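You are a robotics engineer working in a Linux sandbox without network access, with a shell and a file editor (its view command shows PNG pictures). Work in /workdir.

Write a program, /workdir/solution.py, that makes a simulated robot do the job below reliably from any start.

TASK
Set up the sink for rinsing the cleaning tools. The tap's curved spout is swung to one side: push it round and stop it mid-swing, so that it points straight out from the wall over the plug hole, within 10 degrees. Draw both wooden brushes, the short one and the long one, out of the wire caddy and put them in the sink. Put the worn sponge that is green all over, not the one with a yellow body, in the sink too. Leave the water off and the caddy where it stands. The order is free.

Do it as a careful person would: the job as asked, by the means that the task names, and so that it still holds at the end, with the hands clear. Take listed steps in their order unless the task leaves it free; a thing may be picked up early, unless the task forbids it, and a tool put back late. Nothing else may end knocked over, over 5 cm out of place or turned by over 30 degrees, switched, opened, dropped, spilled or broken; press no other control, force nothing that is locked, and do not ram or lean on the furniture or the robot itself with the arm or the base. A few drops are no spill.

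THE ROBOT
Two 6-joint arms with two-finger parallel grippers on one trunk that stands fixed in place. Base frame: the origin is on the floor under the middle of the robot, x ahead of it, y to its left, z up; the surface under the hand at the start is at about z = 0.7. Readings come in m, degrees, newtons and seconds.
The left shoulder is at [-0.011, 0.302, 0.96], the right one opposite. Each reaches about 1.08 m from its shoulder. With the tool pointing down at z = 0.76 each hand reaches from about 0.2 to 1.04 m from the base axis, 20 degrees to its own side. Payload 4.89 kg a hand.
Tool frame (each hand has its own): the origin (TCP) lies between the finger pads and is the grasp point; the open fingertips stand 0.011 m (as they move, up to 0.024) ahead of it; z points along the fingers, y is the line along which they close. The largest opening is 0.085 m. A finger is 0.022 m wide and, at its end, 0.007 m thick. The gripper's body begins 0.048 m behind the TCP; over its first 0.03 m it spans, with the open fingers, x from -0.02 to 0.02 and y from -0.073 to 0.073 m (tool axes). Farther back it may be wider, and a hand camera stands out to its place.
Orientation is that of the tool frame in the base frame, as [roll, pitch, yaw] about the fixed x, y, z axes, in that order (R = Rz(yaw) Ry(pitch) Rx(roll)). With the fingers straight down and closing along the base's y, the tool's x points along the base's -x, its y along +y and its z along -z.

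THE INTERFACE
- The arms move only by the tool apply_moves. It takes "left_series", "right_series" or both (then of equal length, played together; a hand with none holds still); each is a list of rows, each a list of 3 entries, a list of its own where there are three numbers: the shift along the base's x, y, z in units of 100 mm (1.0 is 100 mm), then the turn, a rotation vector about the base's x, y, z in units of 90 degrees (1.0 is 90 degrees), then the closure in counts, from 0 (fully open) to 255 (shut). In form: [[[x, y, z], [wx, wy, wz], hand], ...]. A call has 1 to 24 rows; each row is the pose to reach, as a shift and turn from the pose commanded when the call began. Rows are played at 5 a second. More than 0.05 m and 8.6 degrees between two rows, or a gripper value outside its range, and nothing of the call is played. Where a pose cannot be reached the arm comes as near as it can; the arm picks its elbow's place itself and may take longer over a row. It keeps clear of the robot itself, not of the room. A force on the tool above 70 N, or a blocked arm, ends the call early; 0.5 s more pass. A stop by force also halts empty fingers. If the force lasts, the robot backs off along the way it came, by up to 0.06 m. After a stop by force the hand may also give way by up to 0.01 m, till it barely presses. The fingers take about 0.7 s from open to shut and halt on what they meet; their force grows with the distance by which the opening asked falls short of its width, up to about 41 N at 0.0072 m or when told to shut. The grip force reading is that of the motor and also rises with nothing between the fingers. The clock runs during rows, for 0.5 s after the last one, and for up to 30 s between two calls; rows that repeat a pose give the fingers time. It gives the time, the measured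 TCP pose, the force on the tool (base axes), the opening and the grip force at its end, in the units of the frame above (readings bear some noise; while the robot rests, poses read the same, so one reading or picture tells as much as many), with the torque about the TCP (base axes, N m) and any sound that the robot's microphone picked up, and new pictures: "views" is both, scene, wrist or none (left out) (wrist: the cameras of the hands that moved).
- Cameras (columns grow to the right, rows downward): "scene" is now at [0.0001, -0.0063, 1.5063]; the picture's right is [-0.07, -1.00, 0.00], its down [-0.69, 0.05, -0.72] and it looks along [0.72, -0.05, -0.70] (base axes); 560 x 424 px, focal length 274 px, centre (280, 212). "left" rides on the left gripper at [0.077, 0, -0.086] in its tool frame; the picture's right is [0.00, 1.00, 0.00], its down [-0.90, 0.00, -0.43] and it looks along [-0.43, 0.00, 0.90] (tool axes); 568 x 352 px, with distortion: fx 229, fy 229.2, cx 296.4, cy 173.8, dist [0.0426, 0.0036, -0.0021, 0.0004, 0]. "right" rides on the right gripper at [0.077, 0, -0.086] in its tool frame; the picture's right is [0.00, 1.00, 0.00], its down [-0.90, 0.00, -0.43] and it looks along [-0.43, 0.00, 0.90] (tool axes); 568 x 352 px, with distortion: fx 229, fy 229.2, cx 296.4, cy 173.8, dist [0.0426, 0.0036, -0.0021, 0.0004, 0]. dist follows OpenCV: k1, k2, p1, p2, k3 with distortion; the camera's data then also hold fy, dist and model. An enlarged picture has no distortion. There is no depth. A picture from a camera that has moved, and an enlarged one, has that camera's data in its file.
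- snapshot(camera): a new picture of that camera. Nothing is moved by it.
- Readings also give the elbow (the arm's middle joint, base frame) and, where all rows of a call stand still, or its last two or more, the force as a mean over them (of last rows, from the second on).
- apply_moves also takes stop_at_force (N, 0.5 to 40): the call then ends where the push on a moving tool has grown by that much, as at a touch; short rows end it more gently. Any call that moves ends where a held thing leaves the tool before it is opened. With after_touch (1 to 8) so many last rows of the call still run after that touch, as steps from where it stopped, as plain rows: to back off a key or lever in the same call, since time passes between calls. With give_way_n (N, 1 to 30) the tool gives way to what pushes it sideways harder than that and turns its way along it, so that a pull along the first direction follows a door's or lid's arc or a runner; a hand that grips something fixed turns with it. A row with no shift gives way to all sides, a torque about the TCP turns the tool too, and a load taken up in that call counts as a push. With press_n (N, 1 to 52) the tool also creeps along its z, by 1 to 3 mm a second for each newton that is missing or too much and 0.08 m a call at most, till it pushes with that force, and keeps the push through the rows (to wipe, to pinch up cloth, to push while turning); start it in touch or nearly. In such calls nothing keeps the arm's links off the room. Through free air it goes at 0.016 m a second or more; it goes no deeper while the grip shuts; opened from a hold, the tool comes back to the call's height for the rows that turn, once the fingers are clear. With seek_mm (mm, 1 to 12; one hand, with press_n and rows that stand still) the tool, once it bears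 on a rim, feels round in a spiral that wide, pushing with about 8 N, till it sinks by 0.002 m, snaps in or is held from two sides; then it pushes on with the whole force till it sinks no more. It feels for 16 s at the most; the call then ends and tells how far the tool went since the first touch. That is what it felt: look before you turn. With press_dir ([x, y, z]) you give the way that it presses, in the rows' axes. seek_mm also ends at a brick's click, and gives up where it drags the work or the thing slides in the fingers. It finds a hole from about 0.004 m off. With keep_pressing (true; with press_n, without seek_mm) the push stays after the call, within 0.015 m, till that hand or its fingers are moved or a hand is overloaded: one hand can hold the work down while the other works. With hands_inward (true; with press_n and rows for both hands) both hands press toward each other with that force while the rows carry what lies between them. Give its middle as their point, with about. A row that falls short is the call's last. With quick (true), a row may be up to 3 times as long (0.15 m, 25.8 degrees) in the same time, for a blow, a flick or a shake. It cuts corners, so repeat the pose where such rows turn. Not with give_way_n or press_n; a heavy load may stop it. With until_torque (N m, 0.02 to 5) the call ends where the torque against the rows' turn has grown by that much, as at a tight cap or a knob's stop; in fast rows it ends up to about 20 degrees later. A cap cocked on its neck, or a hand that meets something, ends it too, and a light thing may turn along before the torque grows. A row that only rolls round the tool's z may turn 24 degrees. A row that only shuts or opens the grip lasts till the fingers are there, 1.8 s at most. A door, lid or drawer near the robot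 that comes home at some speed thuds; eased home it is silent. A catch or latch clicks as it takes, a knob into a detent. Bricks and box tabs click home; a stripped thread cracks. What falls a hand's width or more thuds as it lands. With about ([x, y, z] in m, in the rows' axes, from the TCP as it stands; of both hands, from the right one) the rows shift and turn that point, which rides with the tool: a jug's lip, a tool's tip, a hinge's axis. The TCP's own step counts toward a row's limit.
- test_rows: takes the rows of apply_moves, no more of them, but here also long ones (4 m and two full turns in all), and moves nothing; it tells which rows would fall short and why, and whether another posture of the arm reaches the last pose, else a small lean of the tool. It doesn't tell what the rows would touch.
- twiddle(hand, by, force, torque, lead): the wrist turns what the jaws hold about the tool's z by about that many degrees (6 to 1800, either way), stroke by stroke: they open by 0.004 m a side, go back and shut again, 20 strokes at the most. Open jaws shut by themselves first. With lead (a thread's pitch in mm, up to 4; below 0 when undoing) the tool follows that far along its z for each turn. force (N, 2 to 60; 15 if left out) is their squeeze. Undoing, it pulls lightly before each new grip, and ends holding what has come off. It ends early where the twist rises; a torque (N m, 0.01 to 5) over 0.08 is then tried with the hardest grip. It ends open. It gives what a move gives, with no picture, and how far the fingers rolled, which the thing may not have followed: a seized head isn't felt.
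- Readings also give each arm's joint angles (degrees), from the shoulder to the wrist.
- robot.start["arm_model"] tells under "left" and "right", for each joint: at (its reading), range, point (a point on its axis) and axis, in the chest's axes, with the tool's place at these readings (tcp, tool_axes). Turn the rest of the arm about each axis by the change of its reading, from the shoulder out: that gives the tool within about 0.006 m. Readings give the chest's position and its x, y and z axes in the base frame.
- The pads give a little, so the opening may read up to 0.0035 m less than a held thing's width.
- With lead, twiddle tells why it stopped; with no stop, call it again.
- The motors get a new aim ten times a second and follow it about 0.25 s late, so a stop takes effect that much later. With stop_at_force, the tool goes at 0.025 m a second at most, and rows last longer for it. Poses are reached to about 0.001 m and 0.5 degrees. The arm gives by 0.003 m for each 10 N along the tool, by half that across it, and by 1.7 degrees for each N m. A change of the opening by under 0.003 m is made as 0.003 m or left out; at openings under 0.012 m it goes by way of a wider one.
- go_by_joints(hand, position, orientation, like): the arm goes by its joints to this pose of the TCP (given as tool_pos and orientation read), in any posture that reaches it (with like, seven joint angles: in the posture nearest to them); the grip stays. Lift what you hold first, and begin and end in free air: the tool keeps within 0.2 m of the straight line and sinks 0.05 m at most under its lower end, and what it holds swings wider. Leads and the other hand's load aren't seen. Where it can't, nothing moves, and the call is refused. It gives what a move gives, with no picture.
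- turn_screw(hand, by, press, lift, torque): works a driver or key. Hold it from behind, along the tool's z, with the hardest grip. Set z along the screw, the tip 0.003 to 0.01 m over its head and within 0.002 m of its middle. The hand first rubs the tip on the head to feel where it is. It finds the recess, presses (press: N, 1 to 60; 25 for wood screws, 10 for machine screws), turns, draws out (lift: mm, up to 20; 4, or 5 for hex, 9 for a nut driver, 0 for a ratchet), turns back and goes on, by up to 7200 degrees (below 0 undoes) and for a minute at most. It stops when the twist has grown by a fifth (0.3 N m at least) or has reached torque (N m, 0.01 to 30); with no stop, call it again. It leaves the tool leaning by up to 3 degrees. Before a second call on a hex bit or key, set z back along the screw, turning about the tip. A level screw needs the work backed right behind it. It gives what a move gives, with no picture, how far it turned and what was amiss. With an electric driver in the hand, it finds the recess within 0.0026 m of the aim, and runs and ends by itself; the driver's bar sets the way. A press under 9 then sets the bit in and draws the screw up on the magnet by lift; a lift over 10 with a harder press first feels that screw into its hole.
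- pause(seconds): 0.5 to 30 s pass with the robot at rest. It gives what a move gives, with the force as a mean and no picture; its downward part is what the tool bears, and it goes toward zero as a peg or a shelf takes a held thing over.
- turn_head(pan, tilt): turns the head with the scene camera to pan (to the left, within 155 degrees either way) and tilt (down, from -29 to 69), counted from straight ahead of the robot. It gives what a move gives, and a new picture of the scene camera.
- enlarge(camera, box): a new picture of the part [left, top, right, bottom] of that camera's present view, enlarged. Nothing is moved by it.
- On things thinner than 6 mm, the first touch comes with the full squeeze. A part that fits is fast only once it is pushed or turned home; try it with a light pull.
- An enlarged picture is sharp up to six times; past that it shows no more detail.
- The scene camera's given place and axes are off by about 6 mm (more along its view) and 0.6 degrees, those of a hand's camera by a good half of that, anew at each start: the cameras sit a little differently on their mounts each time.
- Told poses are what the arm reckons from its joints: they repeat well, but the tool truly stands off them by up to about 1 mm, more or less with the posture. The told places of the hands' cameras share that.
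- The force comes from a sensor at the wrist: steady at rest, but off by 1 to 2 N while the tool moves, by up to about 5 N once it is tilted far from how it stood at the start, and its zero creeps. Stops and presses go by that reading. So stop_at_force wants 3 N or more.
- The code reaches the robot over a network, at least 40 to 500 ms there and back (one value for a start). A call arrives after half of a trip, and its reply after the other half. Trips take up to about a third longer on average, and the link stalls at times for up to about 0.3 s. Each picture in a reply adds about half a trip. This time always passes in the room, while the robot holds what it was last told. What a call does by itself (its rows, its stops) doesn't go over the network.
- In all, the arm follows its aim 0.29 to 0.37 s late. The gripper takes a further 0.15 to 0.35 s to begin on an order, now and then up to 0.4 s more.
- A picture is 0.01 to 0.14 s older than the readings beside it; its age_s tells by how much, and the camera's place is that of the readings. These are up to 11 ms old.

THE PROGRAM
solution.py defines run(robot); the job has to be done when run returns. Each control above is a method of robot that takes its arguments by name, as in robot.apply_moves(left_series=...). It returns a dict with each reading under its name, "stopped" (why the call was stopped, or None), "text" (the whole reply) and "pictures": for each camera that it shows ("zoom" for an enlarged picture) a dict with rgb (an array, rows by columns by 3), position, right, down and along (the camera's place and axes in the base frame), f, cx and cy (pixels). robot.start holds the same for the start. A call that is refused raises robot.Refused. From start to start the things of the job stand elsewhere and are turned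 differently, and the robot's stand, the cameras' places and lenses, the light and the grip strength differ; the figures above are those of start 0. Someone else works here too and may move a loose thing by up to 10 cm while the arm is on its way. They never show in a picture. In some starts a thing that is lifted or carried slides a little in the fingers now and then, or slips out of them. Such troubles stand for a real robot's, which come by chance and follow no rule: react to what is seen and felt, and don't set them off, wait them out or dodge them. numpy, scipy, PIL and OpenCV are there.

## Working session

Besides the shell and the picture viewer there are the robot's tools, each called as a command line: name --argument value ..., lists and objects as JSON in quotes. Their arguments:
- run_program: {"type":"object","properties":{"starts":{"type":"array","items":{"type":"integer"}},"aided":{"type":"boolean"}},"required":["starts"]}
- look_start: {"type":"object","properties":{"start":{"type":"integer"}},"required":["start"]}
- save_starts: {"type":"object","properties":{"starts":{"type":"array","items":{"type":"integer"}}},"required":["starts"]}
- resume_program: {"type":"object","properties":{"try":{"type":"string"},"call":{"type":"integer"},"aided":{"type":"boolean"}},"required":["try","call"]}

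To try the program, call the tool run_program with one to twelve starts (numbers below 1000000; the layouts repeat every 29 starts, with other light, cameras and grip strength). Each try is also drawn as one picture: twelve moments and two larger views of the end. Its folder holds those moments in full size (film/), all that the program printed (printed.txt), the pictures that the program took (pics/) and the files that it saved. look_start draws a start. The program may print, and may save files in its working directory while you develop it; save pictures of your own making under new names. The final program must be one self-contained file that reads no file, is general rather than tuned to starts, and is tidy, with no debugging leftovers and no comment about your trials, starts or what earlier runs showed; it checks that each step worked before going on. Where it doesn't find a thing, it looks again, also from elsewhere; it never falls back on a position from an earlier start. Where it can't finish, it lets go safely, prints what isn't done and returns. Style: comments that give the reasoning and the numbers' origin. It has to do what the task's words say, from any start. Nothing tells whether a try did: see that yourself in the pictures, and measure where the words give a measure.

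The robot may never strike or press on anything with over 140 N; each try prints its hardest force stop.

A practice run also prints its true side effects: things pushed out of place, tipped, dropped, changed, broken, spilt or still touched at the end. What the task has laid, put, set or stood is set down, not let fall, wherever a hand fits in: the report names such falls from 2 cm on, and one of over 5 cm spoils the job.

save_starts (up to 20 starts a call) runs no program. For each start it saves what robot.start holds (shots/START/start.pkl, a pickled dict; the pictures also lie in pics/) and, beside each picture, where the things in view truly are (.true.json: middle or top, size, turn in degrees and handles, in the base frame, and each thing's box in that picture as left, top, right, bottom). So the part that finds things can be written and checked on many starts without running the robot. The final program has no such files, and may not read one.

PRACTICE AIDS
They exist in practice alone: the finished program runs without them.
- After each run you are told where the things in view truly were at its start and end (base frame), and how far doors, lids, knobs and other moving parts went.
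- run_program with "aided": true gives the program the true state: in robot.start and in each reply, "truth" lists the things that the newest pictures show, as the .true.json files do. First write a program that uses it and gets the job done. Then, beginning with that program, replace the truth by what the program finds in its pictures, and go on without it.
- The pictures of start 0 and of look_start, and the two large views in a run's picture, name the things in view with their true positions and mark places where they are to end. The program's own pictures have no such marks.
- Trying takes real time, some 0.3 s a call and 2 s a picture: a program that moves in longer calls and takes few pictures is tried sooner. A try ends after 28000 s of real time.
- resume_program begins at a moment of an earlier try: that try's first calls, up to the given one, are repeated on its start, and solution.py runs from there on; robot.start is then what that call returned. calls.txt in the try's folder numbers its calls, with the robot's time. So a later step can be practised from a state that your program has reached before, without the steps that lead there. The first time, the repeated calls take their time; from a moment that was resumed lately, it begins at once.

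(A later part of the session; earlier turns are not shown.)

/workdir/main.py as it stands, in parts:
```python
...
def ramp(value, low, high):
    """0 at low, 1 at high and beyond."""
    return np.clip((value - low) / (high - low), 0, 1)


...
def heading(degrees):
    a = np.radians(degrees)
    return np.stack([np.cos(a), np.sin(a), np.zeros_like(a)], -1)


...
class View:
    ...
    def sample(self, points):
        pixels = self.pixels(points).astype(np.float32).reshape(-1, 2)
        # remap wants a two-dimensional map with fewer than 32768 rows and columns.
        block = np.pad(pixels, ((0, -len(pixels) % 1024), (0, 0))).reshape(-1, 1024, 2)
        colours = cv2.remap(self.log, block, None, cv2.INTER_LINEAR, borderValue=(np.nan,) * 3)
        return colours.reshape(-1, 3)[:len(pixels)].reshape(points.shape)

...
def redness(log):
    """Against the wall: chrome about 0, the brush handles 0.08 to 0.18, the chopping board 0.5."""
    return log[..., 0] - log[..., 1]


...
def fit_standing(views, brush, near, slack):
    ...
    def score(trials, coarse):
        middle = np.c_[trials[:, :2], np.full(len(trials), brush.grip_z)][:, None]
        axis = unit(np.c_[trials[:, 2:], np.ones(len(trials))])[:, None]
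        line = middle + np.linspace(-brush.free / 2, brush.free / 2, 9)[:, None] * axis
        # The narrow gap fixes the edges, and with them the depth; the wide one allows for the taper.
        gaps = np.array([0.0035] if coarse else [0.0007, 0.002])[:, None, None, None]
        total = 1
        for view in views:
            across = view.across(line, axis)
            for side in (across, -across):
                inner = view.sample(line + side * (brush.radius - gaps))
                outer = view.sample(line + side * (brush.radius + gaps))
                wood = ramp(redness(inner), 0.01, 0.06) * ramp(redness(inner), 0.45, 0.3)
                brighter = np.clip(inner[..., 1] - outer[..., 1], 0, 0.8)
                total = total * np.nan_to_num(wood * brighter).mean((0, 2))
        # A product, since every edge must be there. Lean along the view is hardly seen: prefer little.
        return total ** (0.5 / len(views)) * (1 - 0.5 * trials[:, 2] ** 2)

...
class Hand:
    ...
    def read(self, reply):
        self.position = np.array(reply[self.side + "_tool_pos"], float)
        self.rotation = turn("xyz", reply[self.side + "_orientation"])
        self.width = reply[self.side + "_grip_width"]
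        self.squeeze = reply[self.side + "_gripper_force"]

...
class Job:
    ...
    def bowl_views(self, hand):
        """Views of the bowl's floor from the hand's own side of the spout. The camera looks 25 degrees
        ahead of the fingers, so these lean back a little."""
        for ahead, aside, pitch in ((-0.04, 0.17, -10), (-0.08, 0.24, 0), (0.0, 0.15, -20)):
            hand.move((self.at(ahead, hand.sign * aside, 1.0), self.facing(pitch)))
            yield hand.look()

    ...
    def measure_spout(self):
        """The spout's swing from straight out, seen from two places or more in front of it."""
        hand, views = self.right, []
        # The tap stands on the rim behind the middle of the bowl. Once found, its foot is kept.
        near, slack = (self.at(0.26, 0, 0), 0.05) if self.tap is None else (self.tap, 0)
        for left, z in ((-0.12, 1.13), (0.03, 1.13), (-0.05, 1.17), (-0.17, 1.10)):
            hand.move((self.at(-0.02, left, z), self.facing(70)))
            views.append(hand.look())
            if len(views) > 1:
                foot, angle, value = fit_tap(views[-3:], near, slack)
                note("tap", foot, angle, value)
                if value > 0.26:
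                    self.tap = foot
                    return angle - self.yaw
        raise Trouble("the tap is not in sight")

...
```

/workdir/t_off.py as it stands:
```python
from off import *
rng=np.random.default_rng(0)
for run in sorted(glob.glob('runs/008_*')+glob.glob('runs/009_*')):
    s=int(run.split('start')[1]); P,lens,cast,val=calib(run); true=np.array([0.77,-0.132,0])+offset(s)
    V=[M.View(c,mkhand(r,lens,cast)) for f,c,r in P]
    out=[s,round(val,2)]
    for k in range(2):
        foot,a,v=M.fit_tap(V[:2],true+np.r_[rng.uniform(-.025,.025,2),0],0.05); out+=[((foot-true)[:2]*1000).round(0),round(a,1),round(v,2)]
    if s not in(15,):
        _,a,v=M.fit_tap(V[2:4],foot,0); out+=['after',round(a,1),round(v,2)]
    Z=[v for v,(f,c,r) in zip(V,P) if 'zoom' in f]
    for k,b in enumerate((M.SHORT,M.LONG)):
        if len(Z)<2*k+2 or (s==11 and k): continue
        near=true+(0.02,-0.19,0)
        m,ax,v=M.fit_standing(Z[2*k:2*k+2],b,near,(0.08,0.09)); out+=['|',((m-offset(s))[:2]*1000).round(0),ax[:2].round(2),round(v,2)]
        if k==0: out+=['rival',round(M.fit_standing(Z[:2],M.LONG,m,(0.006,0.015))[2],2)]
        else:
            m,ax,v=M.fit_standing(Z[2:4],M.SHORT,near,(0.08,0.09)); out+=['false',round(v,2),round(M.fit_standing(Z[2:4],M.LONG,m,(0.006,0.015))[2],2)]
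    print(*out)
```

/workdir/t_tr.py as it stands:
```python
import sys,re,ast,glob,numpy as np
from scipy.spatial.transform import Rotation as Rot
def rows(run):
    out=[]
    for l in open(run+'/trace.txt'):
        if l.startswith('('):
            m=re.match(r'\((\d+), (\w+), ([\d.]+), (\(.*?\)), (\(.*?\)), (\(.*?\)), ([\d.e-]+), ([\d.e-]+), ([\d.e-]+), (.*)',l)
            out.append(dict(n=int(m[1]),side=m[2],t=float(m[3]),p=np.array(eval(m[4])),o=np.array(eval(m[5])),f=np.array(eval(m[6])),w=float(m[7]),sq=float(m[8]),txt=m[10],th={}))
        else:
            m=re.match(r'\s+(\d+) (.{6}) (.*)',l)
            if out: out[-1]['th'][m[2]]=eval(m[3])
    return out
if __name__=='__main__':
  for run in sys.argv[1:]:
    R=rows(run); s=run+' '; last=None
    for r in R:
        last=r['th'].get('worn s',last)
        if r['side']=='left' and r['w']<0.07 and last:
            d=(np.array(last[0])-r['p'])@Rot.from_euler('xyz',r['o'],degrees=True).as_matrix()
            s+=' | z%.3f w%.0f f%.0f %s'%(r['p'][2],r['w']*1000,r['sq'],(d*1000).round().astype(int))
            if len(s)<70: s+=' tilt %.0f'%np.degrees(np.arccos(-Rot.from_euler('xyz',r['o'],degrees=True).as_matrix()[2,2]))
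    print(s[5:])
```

```bash
cd /workdir && cp main.py main_v3.py && python3 - <<'E'
s=open('main.py').read()
old=s[s.index("        total = 1\n        for view in views:\n            across = view.across(line, axis)"):s.index("        # A product, since every edge must be there.")]
new='''        total = 1
        for view in views:
            across = view.across(line, axis)
            # Wood is told from chrome on the centre line: a lit edge can be as white as chrome.
            wood = ramp(redness(view.sample(line)), 0.01, 0.06)
            for side in (across, -across):
                inner = view.sample(line + side * (brush.radius - gaps))
                outer = view.sample(line + side * (brush.radius + gaps))
                brighter = np.clip(inner[..., 1] - outer[..., 1], 0, 0.8) * ramp(redness(inner), 0.45, 0.3)
                total = total * np.nan_to_num(wood * brighter).mean((0, 2))
'''
s=s.replace(old,new)
s=s.replace("(-0.05, 1.17), (-0.17, 1.10)):","(-0.05, 1.17), (0.0, 1.10)):")
s=s.replace("""                    self.tap = foot
                    return angle - self.yaw""","""                    # Seen from close by, the tap tells the bowl's middle line better than the head camera.
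                    aside = heading(self.yaw + 90)
                    self.tap, self.sink = foot, self.sink + aside * ((foot - self.sink) @ aside)
                    return angle - self.yaw""")
s=s.replace("(-0.08, 0.24, 0)","(-0.08, 0.21, 0)")
open('main.py','w').write(s)
E
time python3 t_off.py
```

```text
3 0.56 [-0.  2.] 50.3 0.41 [0. 2.] 50.3 0.41 after 0.6 0.33 | [ 771. -320.] [-0.02  0.09] 0.55 rival 0.31
4 0.45 [4. 4.] 51.2 0.38 [3. 4.] 51.6 0.38 after 1.9 0.31 | [ 771. -319.] [-0.02  0.06] 0.58 rival 0.26 | [ 825. -316.] [-0.24  0.09] 0.6 false 0.3 0.6
6 0.53 [0. 1.] 49.4 0.4 [-0.  1.] 49.7 0.4 after 0.9 0.33 | [ 769. -320.] [0.   0.09] 0.58 rival 0.23 | [ 824. -308.] [-0.12  0.35] 0.53 false 0.29 0.53
7 0.48 [-0. -1.] 50.0 0.4 [ 1. -1.] 50.3 0.4 after 2.5 0.33 | [ 769. -320.] [-0.17  0.07] 0.59 rival 0.25 | [ 825. -312.] [0.02 0.37] 0.47 false 0.31 0.47
10 0.55 [2. 0.] 49.7 0.42 [ 2. -0.] 49.7 0.42 after -0.6 0.34 | [ 770. -320.] [-0.02  0.07] 0.58 rival 0.25 | [ 820. -316.] [-0.17  0.07] 0.61 false 0.36 0.62
11 0.55 [4. 1.] 50.3 0.43 [ 2. -0.] 50.0 0.43 after 0.0 0.36 | [ 768. -320.] [-0.1   0.09] 0.59 rival 0.28
13 0.52 [5. 2.] 50.3 0.41 [5. 2.] 50.3 0.41 after -0.3 0.33 | [ 768. -320.] [-0.07  0.07] 0.55 rival 0.25 | [ 820. -315.] [-0.15  0.09] 0.57 false 0.3 0.57
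14 0.55 [2. 0.] 49.7 0.42 [2. 0.] 49.7 0.42 after 0.0 0.36 | [ 769. -320.] [0.   0.07] 0.6 rival 0.26 | [ 821. -318.] [-0.17  0.09] 0.64 false 0.35 0.64
15 0.51 [ 1. -1.] 49.7 0.4 [ 0. -0.] 50.0 0.4
16 0.5 [1. 1.] 50.6 0.41 [1. 0.] 50.3 0.42 after 0.0 0.33
17 0.53 [ 3. -1.] 50.0 0.43 [ 3. -1.] 50.0 0.43 after 0.6 0.35 | [ 769. -321.] [-0.1   0.09] 0.58 rival 0.29 | [ 825. -318.] [-0.07  0.11] 0.57 false 0.28 0.57
18 0.53 [2. 1.] 50.3 0.41 [2. 1.] 50.0 0.41 after -0.3 0.32 | [ 769. -320.] [-0.02  0.09] 0.59 rival 0.28 | [ 819. -317.] [-0.02  0.09] 0.6 false 0.36 0.6
20 0.53 [2. 2.] 50.0 0.42 [2. 3.] 50.3 0.42 after 0.0 0.35 | [ 770. -319.] [-0.07  0.07] 0.52 rival 0.26 | [ 822. -316.] [-0.15  0.11] 0.68 false 0.35 0.68
3 0.57 [3. 0.] 49.7 0.41 [3. 1.] 50.0 0.41 after 0.3 0.34 | [ 770. -320.] [-0.05  0.07] 0.57 rival 0.31 | [ 822. -317.] [-0.15  0.11] 0.66 false 0.36 0.66
8 0.57 [ 1. -0.] 50.0 0.43 [1. 0.] 50.3 0.43 after 0.3 0.37 | [ 770. -320.] [-0.1   0.07] 0.55 rival 0.25 | [ 818. -316.] [-0.1   0.11] 0.66 false 0.33 0.66
9 0.55 [ 2. -0.] 49.7 0.43 [ 3. -0.] 49.7 0.43 after 0.3 0.35 | [ 771. -321.] [-0.1   0.09] 0.59 rival 0.25 | [ 809. -313.] [-0.1   0.13] 0.63 false 0.32 0.63
real	0m34.839s
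user	0m34.652s
sys	0m0.340s
```

```bash
cd /workdir && cat main.py dev.py > solution.py && python3 -c "import ast;ast.parse(open('solution.py').read())"
```

```text
(no output)
```

run_program --starts '[11,13,15,16]' --aided true

```text
start 11: the program ran to its end; ended at 171 s after 93 calls; force stops 0; side effects: none; picture: runs/011_start11/film.png
truly, at the start (base frame, m): tap spout middle [0.708, -0.157, 1.193], turned to 50.0 degrees (shut 0.0, open 55.0); wooden dish brush middle [0.81, -0.26, 1.03], turned 146.0 degrees; sink bowl top [0.513, -0.085, 0.7], turned -90.0 degrees; coconut fibre pot brush middle [0.762, -0.265, 1.004], turned 130.0 degrees; worn stained sponge middle [0.587, 0.4, 0.916]
truly, at the end (base frame, m): tap spout middle [0.673, -0.082, 1.193], turned to -0.3 degrees (shut 0.0, open 55.0); wooden dish brush middle [0.465, -0.204, 0.721], turned 179.0 degrees; sink bowl top [0.513, -0.085, 0.7], turned -90.0 degrees; coconut fibre pot brush middle [0.484, -0.301, 0.732], turned 55.0 degrees; worn stained sponge middle [0.479, 0.083, 0.716]; soap pump middle [0.791, -0.374, 1.051], slid to -0.0 (shut 0.0, open 0.011); pump collar middle [0.798, -0.374, 0.985], turned -91.0 degrees; tap lever middle [0.782, -0.17, 1.033], turned to 0.0 degrees (shut 0.0, open 18.0); dish cloth middle [0.383, 0.572, 0.912], its own corners [[0.352, 0.611, 0.901], [0.326, 0.52, 0.901], [0.456, 0.5, 0.901], [0.478, 0.705, 0.904]], 32% lying open
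truly, parts that move: tap spout turns from 0 (shut) to 55 (open) degrees: 50 at the start, -0.3 to 50 on the way, -0.3 at the end; soap pump slides from 0 (shut) to 11 (open) mm: -0 at the start, -0 to -0 on the way, -0 at the end; tap lever turns from 0 (shut) to 18 (open) degrees: 0 at the start, 0 to 0 on the way, 0 at the end; tap heat hub turns from 0 (shut) to 70 (open) degrees: -0 at the start, -0 to -0 on the way, -0 at the end; clip jaw turns from -20 (shut) to 24 (open) degrees: -0 at the start, -0 to -0 on the way, -0 at the end; right sink cupboard door turns from 0 (shut) to 108 (open) degrees: 0 at the start, 0 to 0 on the way, 0 at the end; dishwasher wall switch turns from -10 (shut) to 10 (open) degrees: 10 at the start, 10 to 10 on the way, 10 at the end; left sink cupboard door turns from 0 (shut) to 108 (open) degrees: 0 at the start, 0 to 0 on the way, 0 at the end

start 13: the program ran to its end; ended at 169 s after 93 calls; force stops 0; side effects: none; picture: runs/011_start13/film.png
truly, at the start (base frame, m): tap spout middle [0.708, -0.207, 1.193], turned to 50.0 degrees (shut 0.0, open 55.0); wooden dish brush middle [0.81, -0.31, 1.03], turned 146.0 degrees; sink bowl top [0.513, -0.135, 0.7], turned -90.0 degrees; coconut fibre pot brush middle [0.762, -0.315, 1.004], turned 130.0 degrees; worn stained sponge middle [0.329, 0.318, 0.916]; soap pump middle [0.791, -0.424, 1.051], slid to -0.0 (shut 0.0, open 0.011); tap lever middle [0.782, -0.22, 1.033], turned to 0.0 degrees (shut 0.0, open 18.0); pump collar middle [0.798, -0.424, 0.985], turned -91.0 degrees; tap heat hub middle [0.77, -0.195, 0.997], turned to -0.0 degrees (shut 0.0, open 70.0); clip jaw middle [0.723, -0.384, 0.924], turned to -0.0 degrees (shut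 -20.0, open 24.0)
truly, at the end (base frame, m): tap spout middle [0.673, -0.132, 1.193], turned to -0.4 degrees (shut 0.0, open 55.0); wooden dish brush middle [0.464, -0.257, 0.721], turned 179.0 degrees; sink bowl top [0.513, -0.135, 0.7], turned -90.0 degrees; coconut fibre pot brush middle [0.481, -0.35, 0.732], turned 52.0 degrees; worn stained sponge middle [0.473, 0.029, 0.716]; dish cloth middle [0.383, 0.522, 0.912], its own corners [[0.352, 0.561, 0.901], [0.326, 0.47, 0.901], [0.456, 0.45, 0.901], [0.478, 0.655, 0.904]], 32% lying open; soap pump middle [0.79, -0.423, 1.051], slid to -0.0 (shut 0.0, open 0.011); tap lever middle [0.782, -0.22, 1.033], turned to 0.0 degrees (shut 0.0, open 18.0); pump collar middle [0.797, -0.423, 0.985], turned -90.0 degrees; tap heat hub middle [0.77, -0.195, 0.997], turned to -0.0 degrees (shut 0.0, open 70.0); clip jaw middle [0.722, -0.384, 0.923], turned to -0.0 degrees (shut -20.0, open 24.0)
truly, parts that move: tap spout turns from 0 (shut) to 55 (open) degrees: 50 at the start, -0.4 to 50 on the way, -0.4 at the end; soap pump slides from 0 (shut) to 11 (open) mm: -0 at the start, -0 to -0 on the way, -0 at the end; tap lever turns from 0 (shut) to 18 (open) degrees: 0 at the start, 0 to 0 on the way, 0 at the end; tap heat hub turns from 0 (shut) to 70 (open) degrees: -0 at the start, -0 to -0 on the way, -0 at the end; clip jaw turns from -20 (shut) to 24 (open) degrees: -0 at the start, -0 to -0 on the way, -0 at the end; right sink cupboard door turns from 0 (shut) to 108 (open) degrees: 0 at the start, 0 to 0 on the way, 0 at the end; dishwasher program dial turns from 0 (shut) to 240 (open) degrees: 0 at the start, 0 to 0 on the way, 0 at the end; left sink cupboard door turns from 0 (shut) to 108 (open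) degrees: 0 at the start, 0 to 0 on the way, 0 at the end

start 15: the program ran to its end; ended at 169 s after 93 calls; force stops 0; side effects: none; picture: runs/011_start15/film.png
truly, at the start (base frame, m): tap spout middle [0.708, -0.157, 1.193], turned to 50.0 degrees (shut 0.0, open 55.0); wooden dish brush middle [0.81, -0.26, 1.03], turned 146.0 degrees; sink bowl top [0.513, -0.085, 0.7], turned -90.0 degrees; coconut fibre pot brush middle [0.762, -0.265, 1.004], turned 130.0 degrees; worn stained sponge middle [0.467, 0.403, 0.916]; tap lever middle [0.782, -0.17, 1.033], turned to 0.0 degrees (shut 0.0, open 18.0); soap pump middle [0.791, -0.374, 1.051], slid to -0.0 (shut 0.0, open 0.011); tap heat hub middle [0.77, -0.145, 0.997], turned to -0.0 degrees (shut 0.0, open 70.0); pump collar middle [0.798, -0.374, 0.985], turned -91.0 degrees; clip jaw middle [0.723, -0.334, 0.924], turned to -0.0 degrees (shut -20.0, open 24.0); wire hanging clip middle [0.747, -0.333, 0.935], turned -90.0 degrees; soap dispenser middle [0.798, -0.374, 0.98], turned -91.0 degrees; wooden chopping board middle [0.881, -0.19, 1.093], turned -90.0 degrees; wire sink caddy middle [0.805, -0.317, 0.958], turned -90.0 degrees; striped knitted scrubber middle [0.728, -0.33, 0.86], its own corners [[0.726, -0.287, 0.813], [0.727, -0.363, 0.805], [0.735, -0.374, 0.906], [0.728, -0.299, 0.915]], 15% lying open
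truly, at the end (base frame, m): tap spout middle [0.673, -0.084, 1.193], turned to 0.7 degrees (shut 0.0, open 55.0); wooden dish brush middle [0.475, -0.206, 0.721], turned -179.0 degrees; sink bowl top [0.513, -0.085, 0.7], turned -90.0 degrees; coconut fibre pot brush middle [0.496, -0.306, 0.732], turned 55.0 degrees; worn stained sponge middle [0.489, 0.073, 0.716]; soap pump middle [0.791, -0.374, 1.051], slid to -0.0 (shut 0.0, open 0.011); pump collar middle [0.798, -0.374, 0.985], turned -91.0 degrees; tap lever middle [0.782, -0.17, 1.033], turned to 0.0 degrees (shut 0.0, open 18.0); clip jaw middle [0.722, -0.334, 0.924], turned to -0.0 degrees (shut -20.0, open 24.0); dish cloth middle [0.383, 0.572, 0.912], its own corners [[0.352, 0.611, 0.901], [0.326, 0.52, 0.901], [0.456, 0.5, 0.901], [0.478, 0.705, 0.904]], 32% lying open
truly, parts that move: tap spout turns from 0 (shut) to 55 (open) degrees: 50 at the start, 0.7 to 50 on the way, 0.7 at the end; tap lever turns from 0 (shut) to 18 (open) degrees: 0 at the start, 0 to 0 on the way, 0 at the end; soap pump slides from 0 (shut) to 11 (open) mm: -0 at the start, -0 to -0 on the way, -0 at the end; tap heat hub turns from 0 (shut) to 70 (open) degrees: -0 at the start, -0 to -0 on the way, -0 at the end; clip jaw turns from -20 (shut) to 24 (open) degrees: -0 at the start, -0 to -0 on the way, -0 at the end; right sink cupboard door turns from 0 (shut) to 108 (open) degrees: 0 at the start, 0 to 0 on the way, 0 at the end; dishwasher wall switch turns from -10 (shut) to 10 (open) degrees: 10 at the start, 10 to 10 on the way, 10 at the end; dishwasher program dial turns from 0 (shut) to 240 (open) degrees: 0 at the start, 0 to 0 on the way, 0 at the end

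start 16: the program ran to its end; ended at 200 s after 93 calls; force stops 0; side effects: none; picture: runs/011_start16/film.png
truly, at the start (base frame, m): tap spout middle [0.708, -0.207, 1.193], turned to 50.0 degrees (shut 0.0, open 55.0); wooden dish brush middle [0.81, -0.31, 1.03], turned 146.0 degrees; sink bowl top [0.513, -0.135, 0.7], turned -90.0 degrees; coconut fibre pot brush middle [0.762, -0.315, 1.004], turned 130.0 degrees; worn stained sponge middle [0.62, 0.328, 0.916]
truly, at the end (base frame, m): tap spout middle [0.673, -0.131, 1.193], turned to -0.7 degrees (shut 0.0, open 55.0); wooden dish brush middle [0.454, -0.255, 0.721], turned 178.0 degrees; sink bowl top [0.513, -0.135, 0.7], turned -90.0 degrees; coconut fibre pot brush middle [0.472, -0.35, 0.732], turned 54.0 degrees; worn stained sponge middle [0.469, 0.031, 0.716]; dish cloth middle [0.383, 0.522, 0.912], its own corners [[0.352, 0.561, 0.901], [0.326, 0.47, 0.901], [0.456, 0.45, 0.901], [0.478, 0.655, 0.904]], 32% lying open; soap pump middle [0.791, -0.423, 1.051], slid to -0.0 (shut 0.0, open 0.011); tap lever middle [0.782, -0.22, 1.033], turned to 0.0 degrees (shut 0.0, open 18.0); pump collar middle [0.798, -0.424, 0.985], turned -91.0 degrees; tap heat hub middle [0.77, -0.195, 0.997], turned to -0.0 degrees (shut 0.0, open 70.0); clip jaw middle [0.723, -0.384, 0.924], turned to -0.0 degrees (shut -20.0, open 24.0)
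truly, parts that move: tap spout turns from 0 (shut) to 55 (open) degrees: 50 at the start, -0.7 to 50 on the way, -0.7 at the end; soap pump slides from 0 (shut) to 11 (open) mm: -0 at the start, -0 to -0 on the way, -0 at the end; tap lever turns from 0 (shut) to 18 (open) degrees: 0 at the start, 0 to 0 on the way, 0 at the end; tap heat hub turns from 0 (shut) to 70 (open) degrees: -0 at the start, -0 to -0 on the way, -0 at the end; clip jaw turns from -20 (shut) to 24 (open) degrees: -0 at the start, -0 to -0 on the way, -0 at the end; right sink cupboard door turns from 0 (shut) to 108 (open) degrees: 0 at the start, 0 to 0 on the way, 0 at the end; dishwasher wall switch turns from -10 (shut) to 10 (open) degrees: 10 at the start, 10 to 10 on the way, 10 at the end; left sink cupboard door turns from 0 (shut) to 108 (open) degrees: 0 at the start, 0 to 0 on the way, 0 at the end
```

```bash
cd /workdir && for r in runs/011_*; do echo == $r; cat $r/log.txt; cat $r/printed.txt; done; python3 t_tr.py runs/011_*
```

```text
== runs/011_start11
lens left [73.9043, 1.085, -83.2529] 0.4595 [0.09319999814033508, 0.03099999949336052, -0.1242000013589859]
lens right [78.8279, -1.7626, -76.8496] 0.5529 [0.05510000139474869, -0.0013000000035390258, -0.053700000047683716]
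sink [0.5153, -0.0845, 0.0] -0.5 0.203
tap [0.7723, -0.0818, 0.0] 50.31 0.434
tap [0.7723, -0.0818, 0.0] -0.625 0.3541
standing short brush [-0.0027, -0.189, 1.004] [-0.0498, 0.0747, 0.996] 0.6031 0.2653
check [0.0, -0.0004, 0.0] 0.6848
grip 0.0164 29.5
drawn 0.0164 30
down True [0.4744, -0.2992, 0.7264] 0.0164 29.6
lying [0.4418, -0.3088, 0.72] 0.25
standing long brush [0.0476, -0.1857, 1.035] [-0.1716, 0.092, 0.9809] 0.6452 0
check [0.0, 0.0007, 0.0] 0.6318
grip 0.0136 29.7
drawn 0.0136 29.4
down True [0.4749, -0.1994, 0.727] 0.0136 29.9
lying [0.3937, -0.2073, 0.72] 0.25
spot (([0.5918, 0.403, 0.915], 57.19, 0.1882), ([0.6778, 0.0655, 0.915], 71.25, 0.06471), ([0.6568, 0.237, 0.915], -2.812, 0.08294), ([0.7438, -0.08, 0.915], -6.562, 0.0702), ([0.4823, -0.057, 0.915], 20.62, 0.07309), ([0.6533, -0.3715, 0.915], -30.94, 0.1052))
sponge 0.13 [0.5863, 0.397, 0.915] 58.12 0.2047 0.008139 [0.0, 0.0, -1.0] 57.19
sponge 0.06 [0.5863, 0.397, 0.915] 58.12 0.2193 0 [0.0, 0.0, -1.0] 58.12
sponge 0 [0.5843, 0.395, 0.915] 59.06 0.2031 0.002828 [0.0, 0.0, -1.0] 58.12
grip 0.048 7.6
lifted 0.0472 5.9
down True [0.4772, 0.0802, 0.7246] 0.0476 6.1
released 0.1998 0.1353
in sink (([0.4788, 0.083, 0.715], 59.06, 0.1723))
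tap [0.7723, -0.0818, 0.0] 0.3125 0.3545
== runs/011_start13
lens left [73.1601, -1.8795, -76.2673] 0.4812 [0.11670000106096268, 0.023900000378489494, -0.14059999585151672]
lens right [77.7084, -2.543, -88.4471] 0.5206 [0.08789999783039093, 0.02539999969303608, -0.11330000311136246]
sink [0.512, -0.132, 0.0] 0 0.1979
tap [0.774, -0.1301, 0.0] 50.31 0.4082
tap [0.774, -0.1301, 0.0] 0.3125 0.3315
standing short brush [-0.0032, -0.1904, 1.004] [-0.1238, 0.0557, 0.9907] 0.5207 0.2378
check [0.0, -0.0007, 0.0] 0.5752
grip 0.0163 42.7
drawn 0.0163 43
down True [0.472, -0.3506, 0.7265] 0.0163 42.7
lying [0.4429, -0.3524, 0.72] 0.25
standing long brush [0.0425, -0.1851, 1.035] [-0.0992, 0.0744, 0.9923] 0.5713 0
check [0.0, -0.0004, 0.0] 0.5681
grip 0.0141 42.8
drawn 0.0134 43.2
down True [0.4717, -0.25, 0.7264] 0.0134 43.1
lying [0.3974, -0.2614, 0.72] 0.25
spot (([0.3235, 0.3179, 0.915], 19.69, 0.1998), ([0.5005, 0.1069, 0.915], -80.62, 0.07671), ([0.5505, -0.2781, 0.915], -23.44, 0.08315), ([0.5695, 0.0029, 0.915], -88.12, 0.07598), ([0.475, -0.4181, 0.915], -83.44, 0.1078))
sponge 0.13 [0.326, 0.3169, 0.915] 18.75 0.2113 0.002693 [-0.2588, 0.1511, -0.954] 19.69
sponge 0.06 [0.326, 0.3164, 0.915] 20.62 0.2107 0.0005 [-0.2588, 0.1511, -0.954] 18.75
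sponge 0 [0.325, 0.3159, 0.915] 19.69 0.1836 0.001118 [-0.2588, 0.1511, -0.954] 18.75
grip 0.0467 6.7
lifted 0.0464 5.6
down True [0.4717, 0.0301, 0.7336] 0.0467 6.3
released 0.1924 0.1147
in sink (([0.4725, 0.0314, 0.715], 17.81, 0.1858))
tap [0.774, -0.1301, 0.0] 0 0.3227
== runs/011_start15
lens left [76.7403, -0.913, -80.7685] 0.4477 [0.10719999670982361, 0.034699998795986176, -0.14190000295639038]
lens right [74.2999, -1.9843, -89.1547] 0.4928 [0.0723000019788742, 0.03319999948143959, -0.1054999977350235]
sink [0.5248, -0.0914, 0.0] 0.5 0.1664
tap [0.7708, -0.0823, 0.0] 50 0.3994
tap [0.7708, -0.0823, 0.0] 1.25 0.3164
standing short brush [-0.0016, -0.1883, 1.004] [-0.0746, 0.0746, 0.9944] 0.5751 0.263
check [0.0, 0.0, 0.0] 0.6384
grip 0.0165 24
drawn 0.0165 23.6
down True [0.4867, -0.3052, 0.7261] 0.0165 23.5
lying [0.4504, -0.3119, 0.72] 0.25
standing long brush [0.0472, -0.1842, 1.035] [-0.2636, 0.1078, 0.9586] 0.6006 0
check [0.0, -0.0007, 0.0] 0.5927
grip 0.0135 23.7
drawn 0.0135 23.6
down True [0.4863, -0.2049, 0.7264] 0.0135 24.1
lying [0.404, -0.2096, 0.72] 0.25
spot (([0.4723, 0.4081, 0.915], -13.12, 0.1661), ([0.5998, 0.1936, 0.915], 23.44, 0.06973), ([0.4798, 0.1681, 0.915], -2.812, 0.07044), ([0.6763, 0.0986, 0.915], -90, 0.04917), ([0.6618, 0.2721, 0.915], -0.9375, 0.07361))
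sponge 0.13 [0.4658, 0.4061, 0.915] -6.562 0.2017 0.006801 [0.1736, 0.1541, -0.9727] -13.12
sponge 0.06 [0.4638, 0.4036, 0.915] -6.562 0.2109 0.003202 [0.0872, 0.1558, -0.9839] -6.562
sponge 0 [0.4653, 0.4026, 0.915] -5.625 0.206 0.001803 [0.0872, 0.1558, -0.9839] -6.562
grip 0.0481 5.8
lifted 0.0475 6.1
down True [0.4847, 0.0747, 0.7305] 0.0481 6.4
released 0.2121 0.1304
in sink (([0.4838, 0.0731, 0.715], -5.625, 0.1611))
tap [0.7708, -0.0823, 0.0] 1.25 0.3143
== runs/011_start16
lens left [76.9475, 4.2269, -79.4883] 0.4735 [0.033399999141693115, 0.03920000046491623, -0.07259999960660934]
lens right [73.722, -0.6389, -86.0604] 0.5367 [0.0746999979019165, 0.0340999998152256, -0.1088000014424324]
sink [0.5067, -0.1484, 0.0] -0.5 0.193
tap [0.7707, -0.1313, 0.0] 50.62 0.4168
tap [0.7707, -0.1313, 0.0] -0.3125 0.3286
standing short brush [-0.0019, -0.1887, 1.004] [-0.0497, 0.0932, 0.9944] 0.6288 0.2672
check [0.0, -0.0008, 0.0] 0.6803
grip 0.0164 38.1
drawn 0.0164 37.9
down True [0.465, -0.3489, 0.7333] 0.0164 37.9
lying [0.4308, -0.3548, 0.72] 0.25
standing long brush [0.0483, -0.186, 1.035] [-0.1237, 0.0742, 0.9895] 0.5975 0
check [0.0, -0.0004, 0.0] 0.6325
grip 0.0137 38.5
drawn 0.0137 38
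down True [0.4653, -0.2484, 0.727] 0.0137 38.3
lying [0.3835, -0.255, 0.72] 0.25
spot (([0.6164, 0.308, 0.915], 46.88, 0.1708), ([0.5769, 0.119, 0.915], -75.94, 0.06976), ([0.6579, -0.015, 0.915], -87.19, 0.05489))
sponge 0.13 [0.6169, 0.3265, 0.915] 48.75 0.1826 0.01851 [-0.1736, 0.0, -0.9848] 46.88
sponge 0.06 [0.6189, 0.327, 0.915] 46.88 0.2052 0.002062 [-0.0872, 0.0521, -0.9948] 48.75
sponge 0 [0.6169, 0.327, 0.915] 46.88 0.1794 0.002 [-0.0872, 0.0521, -0.9948] 48.75
grip 0.0472 6.7
lifted 0.0468 6.1
down True [0.4684, 0.0312, 0.7281] 0.0472 6.8
released 0.1902 0.1341
in sink (([0.4674, 0.0325, 0.715], 49.69, 0.1715))
tap [0.7707, -0.1313, 0.0] -0.3125 0.3275
011_start11  | z0.924 w48 f8 [-3  0  8] tilt 0 | z1.002 w47 f6 [-4  0 10] | z0.830 w47 f7 [-4  0 11] | z0.725 w48 f6 [-3  0  9]
011_start13  | z0.930 w47 f7 [-1  1 15] tilt 18 | z1.005 w46 f6 [-1  0 19] | z0.830 w46 f5 [ 0  0 19] | z0.734 w47 f6 [-1  0 15]
011_start15  | z0.929 w48 f6 [-4  1 13] tilt 10 | z1.006 w48 f6 [-3  1 15] | z0.829 w48 f6 [-4  1 15] | z0.731 w48 f6 [-3  1 13]
011_start16  | z0.926 w47 f7 [ 0  1 11] tilt 6 | z1.004 w47 f6 [ 0  0 14] | z0.830 w47 f6 [-1  0 14] | z0.728 w47 f7 [-1  0 11]
```

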